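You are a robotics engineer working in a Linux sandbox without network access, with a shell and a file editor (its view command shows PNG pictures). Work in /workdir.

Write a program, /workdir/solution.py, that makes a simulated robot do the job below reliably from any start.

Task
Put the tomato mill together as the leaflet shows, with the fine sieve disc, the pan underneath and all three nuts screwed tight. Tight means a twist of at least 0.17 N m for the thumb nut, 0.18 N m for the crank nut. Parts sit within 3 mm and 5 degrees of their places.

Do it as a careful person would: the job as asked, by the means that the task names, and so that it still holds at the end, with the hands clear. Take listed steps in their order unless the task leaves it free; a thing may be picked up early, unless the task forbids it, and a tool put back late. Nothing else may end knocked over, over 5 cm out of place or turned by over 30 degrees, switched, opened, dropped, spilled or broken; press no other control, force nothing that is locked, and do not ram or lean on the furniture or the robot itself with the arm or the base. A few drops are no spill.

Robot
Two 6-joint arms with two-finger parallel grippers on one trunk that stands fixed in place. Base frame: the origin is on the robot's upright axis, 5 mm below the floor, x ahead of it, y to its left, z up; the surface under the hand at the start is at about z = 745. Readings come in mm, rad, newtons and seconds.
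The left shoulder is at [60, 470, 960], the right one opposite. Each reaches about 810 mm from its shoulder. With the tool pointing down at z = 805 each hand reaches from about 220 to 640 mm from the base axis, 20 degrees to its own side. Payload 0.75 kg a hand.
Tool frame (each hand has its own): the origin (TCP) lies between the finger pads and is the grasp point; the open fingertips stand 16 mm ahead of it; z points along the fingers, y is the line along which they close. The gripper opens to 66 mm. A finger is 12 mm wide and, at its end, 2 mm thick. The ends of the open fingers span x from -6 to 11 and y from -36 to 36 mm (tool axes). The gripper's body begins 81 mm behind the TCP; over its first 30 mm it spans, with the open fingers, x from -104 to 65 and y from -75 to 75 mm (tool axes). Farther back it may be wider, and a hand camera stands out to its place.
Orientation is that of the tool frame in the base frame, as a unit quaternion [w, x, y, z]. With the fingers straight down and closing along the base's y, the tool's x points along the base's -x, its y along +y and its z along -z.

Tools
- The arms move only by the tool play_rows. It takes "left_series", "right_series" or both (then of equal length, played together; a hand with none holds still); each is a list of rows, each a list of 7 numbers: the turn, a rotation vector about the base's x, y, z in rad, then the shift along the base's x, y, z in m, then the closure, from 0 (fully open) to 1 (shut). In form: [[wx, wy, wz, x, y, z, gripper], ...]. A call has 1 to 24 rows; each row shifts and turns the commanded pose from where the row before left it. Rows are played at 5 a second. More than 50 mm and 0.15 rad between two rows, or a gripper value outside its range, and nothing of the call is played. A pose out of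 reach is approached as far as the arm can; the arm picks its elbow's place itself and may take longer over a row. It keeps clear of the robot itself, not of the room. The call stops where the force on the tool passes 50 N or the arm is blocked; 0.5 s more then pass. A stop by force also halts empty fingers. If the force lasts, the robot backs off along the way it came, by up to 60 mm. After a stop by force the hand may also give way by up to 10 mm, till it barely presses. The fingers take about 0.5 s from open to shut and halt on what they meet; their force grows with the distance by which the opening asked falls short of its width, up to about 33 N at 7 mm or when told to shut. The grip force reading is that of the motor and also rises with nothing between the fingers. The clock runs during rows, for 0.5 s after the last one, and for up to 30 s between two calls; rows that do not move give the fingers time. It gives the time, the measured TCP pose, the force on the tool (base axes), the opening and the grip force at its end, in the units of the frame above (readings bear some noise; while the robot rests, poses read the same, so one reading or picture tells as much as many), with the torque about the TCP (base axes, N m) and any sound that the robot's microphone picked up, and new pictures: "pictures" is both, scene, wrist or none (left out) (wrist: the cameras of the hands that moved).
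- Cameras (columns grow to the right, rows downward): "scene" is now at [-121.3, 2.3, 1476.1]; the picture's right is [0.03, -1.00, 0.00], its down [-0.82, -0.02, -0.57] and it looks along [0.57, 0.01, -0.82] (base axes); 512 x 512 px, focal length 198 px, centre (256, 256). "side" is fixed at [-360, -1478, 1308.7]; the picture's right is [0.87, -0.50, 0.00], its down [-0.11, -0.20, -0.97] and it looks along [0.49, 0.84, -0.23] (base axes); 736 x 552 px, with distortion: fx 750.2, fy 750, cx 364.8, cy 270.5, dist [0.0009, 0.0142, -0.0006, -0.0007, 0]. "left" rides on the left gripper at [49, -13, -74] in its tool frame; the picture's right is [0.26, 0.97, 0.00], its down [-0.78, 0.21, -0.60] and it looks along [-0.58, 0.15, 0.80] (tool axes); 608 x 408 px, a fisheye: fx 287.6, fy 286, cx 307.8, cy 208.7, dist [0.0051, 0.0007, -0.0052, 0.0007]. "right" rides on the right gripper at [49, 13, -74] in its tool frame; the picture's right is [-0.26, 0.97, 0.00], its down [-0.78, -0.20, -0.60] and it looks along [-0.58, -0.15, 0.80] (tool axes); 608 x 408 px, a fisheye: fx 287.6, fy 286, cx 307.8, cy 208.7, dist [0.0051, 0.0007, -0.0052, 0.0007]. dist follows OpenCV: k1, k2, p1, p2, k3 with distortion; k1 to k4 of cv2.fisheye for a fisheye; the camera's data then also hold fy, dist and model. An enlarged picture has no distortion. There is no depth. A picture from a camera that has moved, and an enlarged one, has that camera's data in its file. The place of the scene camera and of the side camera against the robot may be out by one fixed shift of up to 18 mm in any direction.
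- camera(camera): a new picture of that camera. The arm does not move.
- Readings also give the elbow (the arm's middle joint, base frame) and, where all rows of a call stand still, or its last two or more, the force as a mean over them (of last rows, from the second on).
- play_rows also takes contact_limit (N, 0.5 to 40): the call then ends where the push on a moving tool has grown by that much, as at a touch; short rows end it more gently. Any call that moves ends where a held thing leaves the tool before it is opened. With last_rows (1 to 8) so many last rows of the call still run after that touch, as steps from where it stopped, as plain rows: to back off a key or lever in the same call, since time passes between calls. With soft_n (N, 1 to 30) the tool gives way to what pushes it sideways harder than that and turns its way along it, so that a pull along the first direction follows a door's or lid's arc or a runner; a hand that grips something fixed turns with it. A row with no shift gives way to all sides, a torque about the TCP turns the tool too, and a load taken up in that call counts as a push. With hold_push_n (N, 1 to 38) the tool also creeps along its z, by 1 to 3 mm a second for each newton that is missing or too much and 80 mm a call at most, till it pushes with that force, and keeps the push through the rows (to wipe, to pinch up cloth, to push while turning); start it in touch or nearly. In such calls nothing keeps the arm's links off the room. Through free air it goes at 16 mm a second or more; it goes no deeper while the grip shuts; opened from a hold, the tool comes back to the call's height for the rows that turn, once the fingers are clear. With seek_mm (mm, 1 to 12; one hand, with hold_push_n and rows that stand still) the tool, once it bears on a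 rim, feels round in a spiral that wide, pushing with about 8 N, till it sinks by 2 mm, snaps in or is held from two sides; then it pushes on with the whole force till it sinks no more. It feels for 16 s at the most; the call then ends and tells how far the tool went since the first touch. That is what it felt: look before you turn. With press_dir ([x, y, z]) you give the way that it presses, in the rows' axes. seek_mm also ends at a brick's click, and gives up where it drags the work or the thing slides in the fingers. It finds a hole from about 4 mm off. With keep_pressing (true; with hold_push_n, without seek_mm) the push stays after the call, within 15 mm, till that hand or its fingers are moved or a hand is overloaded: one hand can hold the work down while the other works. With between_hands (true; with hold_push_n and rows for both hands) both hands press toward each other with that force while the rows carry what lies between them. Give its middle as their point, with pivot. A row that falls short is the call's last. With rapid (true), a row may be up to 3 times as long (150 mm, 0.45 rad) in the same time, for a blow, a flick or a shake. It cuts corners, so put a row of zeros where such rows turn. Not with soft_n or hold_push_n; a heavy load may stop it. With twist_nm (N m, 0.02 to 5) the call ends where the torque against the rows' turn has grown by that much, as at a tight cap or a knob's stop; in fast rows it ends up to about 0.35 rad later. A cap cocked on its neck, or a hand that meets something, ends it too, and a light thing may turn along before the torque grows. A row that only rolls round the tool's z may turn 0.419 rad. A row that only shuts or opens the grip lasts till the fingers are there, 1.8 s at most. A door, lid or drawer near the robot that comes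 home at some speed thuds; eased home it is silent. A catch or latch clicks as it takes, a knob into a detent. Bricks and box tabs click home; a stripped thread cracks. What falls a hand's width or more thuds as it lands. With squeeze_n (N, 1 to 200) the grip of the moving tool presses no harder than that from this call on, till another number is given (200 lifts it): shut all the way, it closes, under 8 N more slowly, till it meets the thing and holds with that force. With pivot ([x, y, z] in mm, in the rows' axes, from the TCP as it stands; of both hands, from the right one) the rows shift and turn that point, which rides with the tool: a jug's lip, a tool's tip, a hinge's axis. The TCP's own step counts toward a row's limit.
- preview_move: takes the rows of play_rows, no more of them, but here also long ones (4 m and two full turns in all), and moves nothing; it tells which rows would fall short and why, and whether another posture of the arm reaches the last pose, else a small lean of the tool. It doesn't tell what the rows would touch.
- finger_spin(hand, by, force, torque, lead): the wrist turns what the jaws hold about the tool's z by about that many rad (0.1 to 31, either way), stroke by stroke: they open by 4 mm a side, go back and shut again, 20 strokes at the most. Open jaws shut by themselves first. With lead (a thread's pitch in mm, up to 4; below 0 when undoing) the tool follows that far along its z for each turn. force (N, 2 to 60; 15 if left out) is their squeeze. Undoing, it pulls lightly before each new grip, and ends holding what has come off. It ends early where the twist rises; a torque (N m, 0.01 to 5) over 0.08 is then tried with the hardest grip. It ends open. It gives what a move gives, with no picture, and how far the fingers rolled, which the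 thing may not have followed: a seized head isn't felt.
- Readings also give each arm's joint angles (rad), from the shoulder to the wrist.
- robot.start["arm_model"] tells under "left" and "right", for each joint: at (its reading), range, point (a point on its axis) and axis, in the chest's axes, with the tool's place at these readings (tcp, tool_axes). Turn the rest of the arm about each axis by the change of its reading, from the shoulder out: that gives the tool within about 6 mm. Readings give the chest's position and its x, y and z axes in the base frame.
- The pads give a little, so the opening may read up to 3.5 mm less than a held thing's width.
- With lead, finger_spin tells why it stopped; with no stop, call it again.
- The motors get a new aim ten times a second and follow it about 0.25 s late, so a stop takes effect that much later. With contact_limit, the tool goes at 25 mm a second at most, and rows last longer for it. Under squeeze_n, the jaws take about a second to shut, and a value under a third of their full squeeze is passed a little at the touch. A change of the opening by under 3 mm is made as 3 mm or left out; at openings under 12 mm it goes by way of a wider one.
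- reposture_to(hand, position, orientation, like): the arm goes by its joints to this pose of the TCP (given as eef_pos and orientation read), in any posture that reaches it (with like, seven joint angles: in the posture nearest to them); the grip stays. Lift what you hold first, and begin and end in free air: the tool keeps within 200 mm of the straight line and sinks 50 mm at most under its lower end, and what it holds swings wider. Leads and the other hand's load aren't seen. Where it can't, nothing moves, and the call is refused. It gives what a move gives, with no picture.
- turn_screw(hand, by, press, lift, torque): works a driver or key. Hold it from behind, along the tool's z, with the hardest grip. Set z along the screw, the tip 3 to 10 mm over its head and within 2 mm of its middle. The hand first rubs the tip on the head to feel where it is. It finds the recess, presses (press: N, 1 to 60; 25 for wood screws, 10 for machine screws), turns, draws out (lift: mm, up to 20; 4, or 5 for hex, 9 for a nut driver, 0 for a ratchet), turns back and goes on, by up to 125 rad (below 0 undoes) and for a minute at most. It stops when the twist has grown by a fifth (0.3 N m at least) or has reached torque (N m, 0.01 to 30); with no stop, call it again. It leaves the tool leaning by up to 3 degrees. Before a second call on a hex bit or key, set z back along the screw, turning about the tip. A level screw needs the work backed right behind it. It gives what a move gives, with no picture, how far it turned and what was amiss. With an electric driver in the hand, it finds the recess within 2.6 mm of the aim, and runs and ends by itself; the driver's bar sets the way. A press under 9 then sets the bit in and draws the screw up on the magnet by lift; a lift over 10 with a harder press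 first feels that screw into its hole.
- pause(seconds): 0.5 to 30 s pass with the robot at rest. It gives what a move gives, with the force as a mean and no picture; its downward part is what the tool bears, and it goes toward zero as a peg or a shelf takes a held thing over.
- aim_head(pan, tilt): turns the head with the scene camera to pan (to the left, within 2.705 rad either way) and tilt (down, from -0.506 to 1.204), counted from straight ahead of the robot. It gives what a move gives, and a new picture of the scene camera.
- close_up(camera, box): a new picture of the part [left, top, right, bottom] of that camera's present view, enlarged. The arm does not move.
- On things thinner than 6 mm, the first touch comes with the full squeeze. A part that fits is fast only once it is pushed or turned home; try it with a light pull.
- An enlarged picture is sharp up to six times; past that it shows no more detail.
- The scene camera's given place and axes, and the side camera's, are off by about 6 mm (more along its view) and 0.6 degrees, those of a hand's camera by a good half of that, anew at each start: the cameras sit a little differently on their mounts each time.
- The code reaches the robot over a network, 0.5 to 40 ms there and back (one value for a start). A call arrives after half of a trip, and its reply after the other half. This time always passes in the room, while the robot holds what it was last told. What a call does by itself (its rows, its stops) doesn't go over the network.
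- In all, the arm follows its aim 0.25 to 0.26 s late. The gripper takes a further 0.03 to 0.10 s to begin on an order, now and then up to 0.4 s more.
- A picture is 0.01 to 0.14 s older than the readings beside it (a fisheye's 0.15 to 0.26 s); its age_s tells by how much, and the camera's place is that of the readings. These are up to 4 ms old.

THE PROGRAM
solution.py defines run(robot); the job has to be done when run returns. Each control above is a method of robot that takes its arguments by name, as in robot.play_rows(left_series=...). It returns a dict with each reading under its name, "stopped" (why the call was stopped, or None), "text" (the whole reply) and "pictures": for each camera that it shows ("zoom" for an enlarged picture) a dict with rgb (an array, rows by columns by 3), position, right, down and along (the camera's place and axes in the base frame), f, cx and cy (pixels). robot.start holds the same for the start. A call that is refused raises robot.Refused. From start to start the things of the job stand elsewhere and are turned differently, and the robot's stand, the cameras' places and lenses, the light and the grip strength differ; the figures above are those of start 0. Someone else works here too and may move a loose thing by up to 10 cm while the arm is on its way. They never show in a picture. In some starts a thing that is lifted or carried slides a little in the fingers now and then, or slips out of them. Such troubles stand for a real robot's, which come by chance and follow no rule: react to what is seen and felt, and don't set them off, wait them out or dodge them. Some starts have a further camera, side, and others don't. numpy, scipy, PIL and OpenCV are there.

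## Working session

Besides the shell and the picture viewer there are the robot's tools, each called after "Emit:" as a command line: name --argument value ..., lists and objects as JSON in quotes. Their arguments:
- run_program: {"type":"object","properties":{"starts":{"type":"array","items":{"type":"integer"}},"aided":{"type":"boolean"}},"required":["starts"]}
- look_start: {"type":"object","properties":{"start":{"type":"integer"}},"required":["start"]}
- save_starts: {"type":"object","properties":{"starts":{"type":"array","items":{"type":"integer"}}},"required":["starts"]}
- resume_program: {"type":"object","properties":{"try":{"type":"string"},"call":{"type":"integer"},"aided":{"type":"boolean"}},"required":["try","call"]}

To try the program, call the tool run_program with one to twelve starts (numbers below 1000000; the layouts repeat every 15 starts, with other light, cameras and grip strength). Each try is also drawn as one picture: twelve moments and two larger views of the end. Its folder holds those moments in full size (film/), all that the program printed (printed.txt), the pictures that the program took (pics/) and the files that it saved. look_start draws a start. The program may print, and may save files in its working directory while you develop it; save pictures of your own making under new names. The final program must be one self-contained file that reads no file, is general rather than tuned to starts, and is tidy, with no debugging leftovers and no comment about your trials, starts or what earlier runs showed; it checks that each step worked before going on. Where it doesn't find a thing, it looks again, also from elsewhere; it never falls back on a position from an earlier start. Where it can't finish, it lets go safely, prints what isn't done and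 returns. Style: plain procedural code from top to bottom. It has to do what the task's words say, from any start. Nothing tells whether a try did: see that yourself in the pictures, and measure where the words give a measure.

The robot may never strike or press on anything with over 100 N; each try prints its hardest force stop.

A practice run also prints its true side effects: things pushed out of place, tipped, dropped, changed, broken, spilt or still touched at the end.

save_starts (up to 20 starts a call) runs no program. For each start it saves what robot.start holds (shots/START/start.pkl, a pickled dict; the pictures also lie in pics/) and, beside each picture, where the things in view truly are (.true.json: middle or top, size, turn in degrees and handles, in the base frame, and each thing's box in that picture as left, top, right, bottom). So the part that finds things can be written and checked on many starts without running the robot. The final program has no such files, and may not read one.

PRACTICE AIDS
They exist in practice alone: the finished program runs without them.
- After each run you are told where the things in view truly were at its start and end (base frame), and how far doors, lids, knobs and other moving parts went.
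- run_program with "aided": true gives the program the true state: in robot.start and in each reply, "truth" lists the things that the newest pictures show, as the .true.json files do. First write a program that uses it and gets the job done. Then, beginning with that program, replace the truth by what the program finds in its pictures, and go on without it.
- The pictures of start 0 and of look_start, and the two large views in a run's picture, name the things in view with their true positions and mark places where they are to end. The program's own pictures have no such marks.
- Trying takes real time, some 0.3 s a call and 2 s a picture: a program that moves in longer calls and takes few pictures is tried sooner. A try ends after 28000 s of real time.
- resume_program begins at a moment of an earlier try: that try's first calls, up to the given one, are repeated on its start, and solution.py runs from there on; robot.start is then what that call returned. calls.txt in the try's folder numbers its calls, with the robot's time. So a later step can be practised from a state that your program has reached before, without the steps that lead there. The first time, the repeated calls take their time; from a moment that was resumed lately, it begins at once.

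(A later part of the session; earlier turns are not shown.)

```bash
cd /workdir && ls && ls runs/042_start45 && wc -l runs/042_start45/out.txt && grep -n -i "bar" runs/042_start45/out.txt | cut -c1-220 | head -60
```

```text
__pycache__
dev
pics
runs
shots
solution.py
src
start0
calls.txt
film
film.png
log.pkl
out.txt
pics
printed.txt
solution.py
state_0.pkl
state_1.pkl
state_2.pkl
state_3.pkl
state_4.pkl
state_end.pkl
state_trouble0_0.pkl
state_trouble4_0.pkl
state_trouble4_1.pkl
state_trouble4_2.pkl
state_trouble4_3.pkl
state_trouble4_4.pkl
state_trouble4_5.pkl
state_trouble4_6.pkl
state_trouble4_7.pkl
state_trouble4_8.pkl
state_trouble4_9.pkl
trace.txt
v_000.jpg
v_001.jpg
v_002.jpg
v_003.jpg
v_004.jpg
v_005.jpg
v_006.jpg
v_007.jpg
v_008.jpg
v_009.jpg
v_010.jpg
v_011.jpg
v_012.jpg
v_013.jpg
v_014.jpg
v_015.jpg
v_016.jpg
v_017.jpg
v_018.jpg
v_019.jpg
v_020.jpg
v_021.jpg
v_022.jpg
v_023.jpg
v_024.jpg
v_025.jpg
v_026.jpg
v_027.jpg
v_028.jpg
v_029.jpg
v_030.jpg
v_031.jpg
v_032.jpg
v_033.jpg
v_034.jpg
v_035.jpg
v_036.jpg
v_037.jpg
v_038.jpg
v_039.jpg
v_040.jpg
v_041.jpg
v_042.jpg
v_043.jpg
v_044.jpg
v_045.jpg
v_046.jpg
v_047.jpg
v_048.jpg
v_049.jpg
v_050.jpg
v_051.jpg
v_052.jpg
v_053.jpg
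v_054.jpg
v_055.jpg
v_056.jpg
v_057.jpg
v_058.jpg
v_059.jpg
v_060.jpg
v_061.jpg
v_062.jpg
v_063.jpg
v_064.jpg
v_065.jpg
v_066.jpg
v_067.jpg
v_068.jpg
v_069.jpg
v_070.jpg
v_071.jpg
v_072.jpg
v_073.jpg
v_074.jpg
v_075.jpg
v_076.jpg
v_077.jpg
v_078.jpg
v_079.jpg
v_080.jpg
v_081.jpg
v_082.jpg
v_083.jpg
v_084.jpg
v_085.jpg
v_086.jpg
v_087.jpg
v_088.jpg
v_089.jpg
v_090.jpg
v_091.jpg
v_092.jpg
v_093.jpg
v_094.jpg
v_095.jpg
v_096.jpg
v_097.jpg
v_098.jpg
v_099.jpg
v_100.jpg
v_101.jpg
v_102.jpg
v_103.jpg
v_104.jpg
v_105.jpg
v_106.jpg
v_107.jpg
v_108.jpg
v_109.jpg
v_110.jpg
v_111.jpg
v_112.jpg
v_113.jpg
v_114.jpg
v_115.jpg
v_116.jpg
v_117.jpg
v_118.jpg
v_119.jpg
v_120.jpg
v_121.jpg
v_122.jpg
v_123.jpg
v_124.jpg
v_125.jpg
v_126.jpg
v_127.jpg
v_128.jpg
v_129.jpg
v_130.jpg
v_131.jpg
v_132.jpg
v_133.jpg
v_134.jpg
v_135.jpg
v_136.jpg
v_137.jpg
v_138.jpg
v_139.jpg
v_140.jpg
v_141.jpg
v_142.jpg
v_143.jpg
v_144.jpg
v_145.jpg
v_146.jpg
v_147.jpg
v_148.jpg
v_149.jpg
v_150.jpg
v_151.jpg
v_152.jpg
v_153.jpg
v_154.jpg
v_155.jpg
v_156.jpg
v_157.jpg
v_158.jpg
v_159.jpg
v_160.jpg
v_161.jpg
v_162.jpg
v_163.jpg
v_164.jpg
v_165.jpg
v_166.jpg
v_167.jpg
v_168.jpg
v_169.jpg
v_170.jpg
v_171.jpg
v_172.jpg
v_173.jpg
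v_174.jpg
v_175.jpg
v_176.jpg
v_177.jpg
v_178.jpg
v_179.jpg
v_180.jpg
v_181.jpg
v_182.jpg
v_183.jpg
v_184.jpg
v_185.jpg
v_186.jpg
v_187.jpg
v_188.jpg
v_189.jpg
v_190.jpg
v_191.jpg
v_192.jpg
v_193.jpg
v_194.jpg
v_195.jpg
v_196.jpg
v_197.jpg
v_198.jpg
v_199.jpg
v_200.jpg
v_201.jpg
v_202.jpg
v_203.jpg
v_204.jpg
v_205.jpg
v_206.jpg
v_207.jpg
v_208.jpg
v_209.jpg
v_210.jpg
v_211.jpg
v_212.jpg
v_213.jpg
v_214.jpg
v_215.jpg
v_216.jpg
v_217.jpg
v_218.jpg
v_219.jpg
v_220.jpg
v_221.jpg
v_222.jpg
v_223.jpg
v_224.jpg
v_225.jpg
v_226.jpg
v_227.jpg
v_228.jpg
v_229.jpg
v_230.jpg
v_231.jpg
v_232.jpg
v_233.jpg
v_234.jpg
v_235.jpg
v_236.jpg
v_237.jpg
v_238.jpg
v_239.jpg
v_240.jpg
v_241.jpg
v_242.jpg
v_243.jpg
v_244.jpg
v_245.jpg
v_246.jpg
v_247.jpg
v_248.jpg
v_249.jpg
v_250.jpg
v_251.jpg
v_252.jpg
v_253.jpg
v_254.jpg
v_255.jpg
v_256.jpg
v_257.jpg
v_258.jpg
v_259.jpg
v_260.jpg
v_261.jpg
v_262.jpg
v_263.jpg
v_264.jpg
v_265.jpg
v_266.jpg
v_267.jpg
v_268.jpg
v_269.jpg
v_270.jpg
v_271.jpg
v_272.jpg
v_273.jpg
v_274.jpg
v_275.jpg
v_276.jpg
v_277.jpg
v_278.jpg
v_279.jpg
v_280.jpg
v_281.jpg
v_282.jpg
v_283.jpg
v_284.jpg
v_285.jpg
v_286.jpg
v_287.jpg
v_288.jpg
v_289.jpg
v_290.jpg
v_291.jpg
v_292.jpg
v_293.jpg
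v_294.jpg
v_295.jpg
v_296.jpg
v_297.jpg
v_298.jpg
v_299.jpg
v_300.jpg
v_301.jpg
v_302.jpg
v_303.jpg
v_304.jpg
v_305.jpg
v_306.jpg
v_307.jpg
v_308.jpg
v_309.jpg
v_310.jpg
v_311.jpg
v_312.jpg
v_313.jpg
v_314.jpg
v_315.jpg
v_316.jpg
v_317.jpg
v_318.jpg
v_319.jpg
v_320.jpg
v_321.jpg
v_322.jpg
v_323.jpg
v_324.jpg
v_325.jpg
v_326.jpg
v_327.jpg
v_328.jpg
v_329.jpg
v_330.jpg
v_331.jpg
v_332.jpg
v_333.jpg
v_334.jpg
v_335.jpg
v_336.jpg
v_337.jpg
v_338.jpg
v_339.jpg
v_340.jpg
v_341.jpg
v_342.jpg
v_343.jpg
v_344.jpg
v_345.jpg
v_346.jpg
v_347.jpg
v_348.jpg
v_349.jpg
v_350.jpg
v_351.jpg
v_352.jpg
v_353.jpg
v_354.jpg
v_355.jpg
v_356.jpg
v_357.jpg
v_358.jpg
v_359.jpg
v_360.jpg
v_361.jpg
v_362.jpg
v_363.jpg
v_364.jpg
v_365.jpg
v_366.jpg
views.pkl
438 runs/042_start45/out.txt
6:57   search bar [(0.92, [509, -235], 0), (0.66, [512, -218], 0), (0.34, [667, 207], 0)]
114:470   see bar [119] 0.96 0.96 0.96 [508.5 -236.6 764.0 yaw -9.0 tilt -0.0 -0.0]
115:472   see bar [119, 120] 0.76 0.77 0.76 0.67 [508.7 -236.7 763.7 yaw -9.0 tilt -0.0 -0.1]
116:472   see bar [120] 0.98 [509.4 -236.6 763.7 yaw -8.3 tilt -0.0 -0.1]
117:474   at grip bar 0 [ 0.47  0.77  1.36  0.01  1.03 -0.95] [ 0.5 -0.3 -0. ]
124:505   search bar [(0.5, [473, -99], 0), (0.5, [424, -99], 0), (0.5, [564, -137], 0)]
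125:505   search bar [(0.58, [401, -98], 11), (0.55, [433, -100], 3), (0.54, [474, -99], 7)]
126:505   search bar [(0.49, [500, 156], 0), (0.49, [385, -74], 0), (0.49, [411, -75], 0)]
127:505   search bar [(0.69, [429, -78], 31), (0.63, [406, -78], 18), (0.62, [451, -76], 8)]
128:515   see bar [135, 136] 0.31 0.33 [422.9 -67.3 766.7 yaw 89.4 tilt 41.1 5.1]
129:515   inspect bar [135, 136] 0.31 0.0 [422.9 -67.3 766.7 yaw 89.4 tilt 41.1 5.1] 46
130:525   see bar [137, 138] 0.21 0.20 [421.5 -90.8 752.3 yaw 80.2 tilt 11.1 5.9]
131:525   inspect bar [137, 138] 0.21 0.0 [421.5 -90.8 752.3 yaw 80.2 tilt 11.1 5.9] 13
132:530   search bar [(0.58, [574, -109], 0), (0.5, [562, -120], 0), (0.46, [402, -229], 0)]
133:530   search bar [(0.59, [581, -103], 10), (0.51, [499, -338], 32), (0.44, [519, -210], 21)]
134:530   search bar [(0.65, [629, -59], 0), (0.63, [662, -28], 0), (0.61, [683, -9], 0)]
135:539   see bar [140, 141] 0.13 0.17 [643.5 -46.7 754.6 yaw 132.1 tilt -6.8 -1.5]
136:539   inspect bar [140, 141] 0.13 0.0 [643.5 -46.7 754.6 yaw 132.1 tilt -6.8 -1.5] 7
137:539   search bar [(0.65, [595, -89], 14), (0.64, [642, -47], 7), (0.61, [669, -22], 13)]
138:547   see bar [142, 143] 0.11 0.13 [579.3 -106.0 773.5 yaw 133.2 tilt 11.5 6.8]
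139:547   inspect bar [142, 143] 0.11 0.0 [579.3 -106.0 773.5 yaw 133.2 tilt 11.5 6.8] 13
140:557   see bar [144, 145] 0.14 0.23 [664.1 -40.2 759.0 yaw 149.5 tilt 7.3 13.4]
141:557   inspect bar [144, 145] 0.23 0.0 [664.1 -40.2 759.0 yaw 149.5 tilt 7.3 13.4] 15
142:562   search bar [(0.53, [427, -208], 0), (0.5, [424, -229], 0), (0.43, [513, -229], 0)]
143:562   search bar [(0.54, [551, -137], 15), (0.54, [509, -261], 42), (0.51, [523, -131], 14)]
144:562   search bar [(0.53, [427, -208], 0), (0.5, [424, -229], 0), (0.43, [513, -229], 0)]
145:562   search bar [(0.57, [686, -105], 34), (0.54, [509, -261], 42), (0.53, [663, -42], 35)]
146:567   search bar [(0.58, [554, -374], 0), (0.58, [490, -364], 0), (0.45, [663, -275], 0)]
147:567   search bar [(0.75, [668, -249], 38), (0.55, [531, -143], 21), (0.47, [457, -54], 8)]
148:577   see bar [148, 149] 0.34 0.34 [677.6 -250.0 746.6 yaw -9.2 tilt 35.0 -5.4]
149:577   inspect bar [148, 149] 0.34 0.0 [677.6 -250.0 746.6 yaw -9.2 tilt 35.0 -5.4] 38
150:577   search bar [(0.66, [440, -36], 0), (0.58, [554, -374], 0), (0.58, [407, -66], 0)]
151:587   see bar [150, 151] 0.10 0.12 [427.6 -48.1 763.5 yaw 131.1 tilt -5.2 3.5]
152:587   inspect bar [150, 151] 0.1 0.17 [427.6 -48.1 763.5 yaw 131.1 tilt -5.2 3.5] 6
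153:587   search bar [(0.66, [452, -24], 5), (0.57, [498, 15], 18), (0.55, [672, 70], 34)]
154:595   see bar [152, 153] 0.10 0.09 [444.7 -31.9 764.1 yaw 132.3 tilt 8.9 3.3]
155:595   inspect bar [152, 153] 0.1 0.0 [444.7 -31.9 764.1 yaw 132.3 tilt 8.9 3.3] 10
156:600   search bar [(0.63, [622, -252], 0), (0.53, [502, -347], 0), (0.49, [540, -352], 0)]
157:609   see bar [155, 156] 0.12 0.14 [624.9 -250.1 763.6 yaw -47.6 tilt -3.5 -4.7]
158:609   inspect bar [155, 156] 0.12 0.0 [624.9 -250.1 763.6 yaw -47.6 tilt -3.5 -4.7] 6
159:609   search bar [(0.6, [531, -357], 24), (0.59, [620, -254], 11), (0.57, [496, -352], 24)]
160:609   search bar [(0.63, [622, -252], 0), (0.61, [689, -190], 0), (0.59, [713, -168], 0)]
161:609   search bar [(0.6, [531, -357], 24), (0.57, [496, -352], 24), (0.57, [787, -102], 26)]
162:609 Trying again, as the bar is not to be seen.
168:637   search bar [(0.48, [395, -97], 0), (0.47, [564, -137], 0), (0.46, [449, -119], 0)]
169:637   search bar [(0.44, [472, -130], 25), (0.44, [552, -135], 7), (0.43, [508, -322], 19)]
170:637   search bar [(0.5, [554, 157], 0), (0.49, [499, 156], 0), (0.48, [395, -97], 0)]
171:637   search bar [(0.5, [511, 157], 12), (0.49, [544, 157], 9), (0.43, [530, -174], 8)]
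172:641   search bar [(0.58, [579, -104], 0), (0.5, [560, -121], 0), (0.5, [501, -364], 0)]
173:641   search bar [(0.58, [567, -115], 25), (0.51, [499, -338], 31), (0.46, [577, -177], 18)]
174:641   search bar [(0.66, [623, -64], 0), (0.63, [655, -36], 0), (0.61, [681, -12], 0)]
175:650   see bar [172, 173] 0.12 0.14 [618.0 -69.8 762.1 yaw -48.5 tilt -11.0 -5.1]
176:650   inspect bar [172, 173] 0.12 0.0 [618.0 -69.8 762.1 yaw -48.5 tilt -11.0 -5.1] 12
177:650   search bar [(0.65, [628, -60], 6), (0.64, [594, -91], 16), (0.64, [646, -44], 7)]
178:658   see bar [174, 175] 0.13 0.19 [641.7 -45.9 770.7 yaw 147.6 tilt 5.3 5.0]
179:658   inspect bar [174, 175] 0.19 0.0 [641.7 -45.9 770.7 yaw 147.6 tilt 5.3 5.0] 7
180:668   see bar [176, 177] 0.10 0.15 [569.1 -106.3 776.4 yaw 135.7 tilt 18.0 6.5]
181:668   inspect bar [176, 177] 0.15 0.0 [569.1 -106.3 776.4 yaw 135.7 tilt 18.0 6.5] 20
182:678   see bar [178, 179] 0.16 0.22 [664.3 -38.5 766.0 yaw 149.8 tilt 4.1 6.9]
183:678   inspect bar [178, 179] 0.22 0.01 [664.3 -38.5 766.0 yaw 149.8 tilt 4.1 6.9] 8
```

```bash
cd /workdir && wc -l src/*
```

```text
  314 src/10_arm.py
  196 src/20_camera.py
   78 src/30_shapes.py
   32 src/31_parts.py
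  249 src/40_see.py
  133 src/50_find.py
  486 src/60_handle.py
  240 src/70_steps.py
   57 src/80_run.py
 1785 total
```

```bash
cd /workdir && sed -n 108,124p runs/042_start45/out.txt | cut -c1-220; grep -n "left the tool" runs/042_start45/trace.txt | cut -c1-400; grep -n "left the tool" runs/042_start*/trace.txt runs/041_start*/trace.txt | cut -c1-260
```

```text
409   held spring [-0.0 0.5 -0.3 yaw 0.0 tilt -0.2 -1.2] 15.9
456   lowered -1.5 [-0.2 -0.3] 2
461   see frame [115] 0.77 0.76 [283.1 -43.4 745.6 yaw -96.2 tilt 0.1 -0.1]
462   see frame [116] 0.79 0.79 [283.3 -43.1 745.6 yaw -96.2 tilt 0.1 -0.1]
464   see spring [117, 118] 0.75 0.74 [-1.1 -0.1 113.0 yaw 150.0 tilt 0.7 -0.3]
464   FITTED spring [-1.1 -0.1 113.0 yaw 150.0 tilt 0.7 -0.3] [-0.3  0.  -0. ]
470   see bar [119] 0.96 0.96 0.96 [508.5 -236.6 764.0 yaw -9.0 tilt -0.0 -0.0]
472   see bar [119, 120] 0.76 0.77 0.76 0.67 [508.7 -236.7 763.7 yaw -9.0 tilt -0.0 -0.1]
472   see bar [120] 0.98 [509.4 -236.6 763.7 yaw -8.3 tilt -0.0 -0.1]
474   at grip bar 0 [ 0.47  0.77  1.36  0.01  1.03 -0.95] [ 0.5 -0.3 -0. ]
479 Trying again, as the right arm stopped: stopped in row 17 (right hand): the held thing left the tool; the commanded pose is now the measured one.
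493   search frame [(0.56, [284, -43], 0), (0.16, [282, 85], 0), (0.16, [228, 88], 0)]
493   see frame [121] 0.88 [283.5 -43.1 745.6 yaw -96.2 tilt 0.1 -0.1]
493   see frame [121] 0.87 [284.1 -43.3 745.1 yaw -96.2 tilt 0.0 -0.0]
494   see frame [127] 0.88 0.88 [283.4 -43.1 745.7 yaw -96.2 tilt 0.1 -0.1]
499   see frame [128] 0.75 0.75 [283.4 -43.0 745.7 yaw -96.2 tilt 0.1 -0.1]
505   search bar [(0.5, [473, -99], 0), (0.5, [424, -99], 0), (0.5, [564, -137], 0)]
214:479 Trying again, as the right arm stopped: stopped in row 17 (right hand): the held thing left the tool; the commanded pose is now the measured one.
runs/042_start42/trace.txt:218:536 Trying again, as the right arm stopped: stopped in row 6 (right hand): the held thing left the tool; the commanded pose is now the measured one.
runs/042_start42/trace.txt:304:778 Trying again, as the right arm stopped: stopped in row 1 (right hand): the held thing left the tool; the commanded pose is now the measured one.
runs/042_start45/trace.txt:214:479 Trying again, as the right arm stopped: stopped in row 17 (right hand): the held thing left the tool; the commanded pose is now the measured one.
runs/042_start49/trace.txt:289:728 Trying again, as the right arm stopped: stopped in row 8 (right hand): the held thing left the tool; the commanded pose is now the measured one.
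runs/042_start50/trace.txt:81:273 Trying again, as the left arm stopped: stopped in row 7 (left hand): the held thing left the tool; the commanded pose is now the measured one.
runs/042_start50/trace.txt:205:501 Trying again, as the right arm stopped: stopped in row 1 (right hand): the held thing left the tool; the commanded pose is now the measured one.
runs/042_start50/trace.txt:368:1014 Trying again, as the right arm stopped: stopped in row 5 (right hand): the held thing left the tool; the commanded pose is now the measured one.
runs/041_start35/trace.txt:37:170 Trying again, as the left arm stopped: stopped in row 9 (left hand): the held thing left the tool; the commanded pose is now the measured one.
runs/041_start35/trace.txt:190:559 Trying again, as the right arm stopped: stopped in row 3 (right hand): the held thing left the tool; the commanded pose is now the measured one.
runs/041_start37/trace.txt:359:968 Trying again, as the right arm stopped: stopped in row 11 (right hand): the held thing left the tool; the commanded pose is now the measured one.
```

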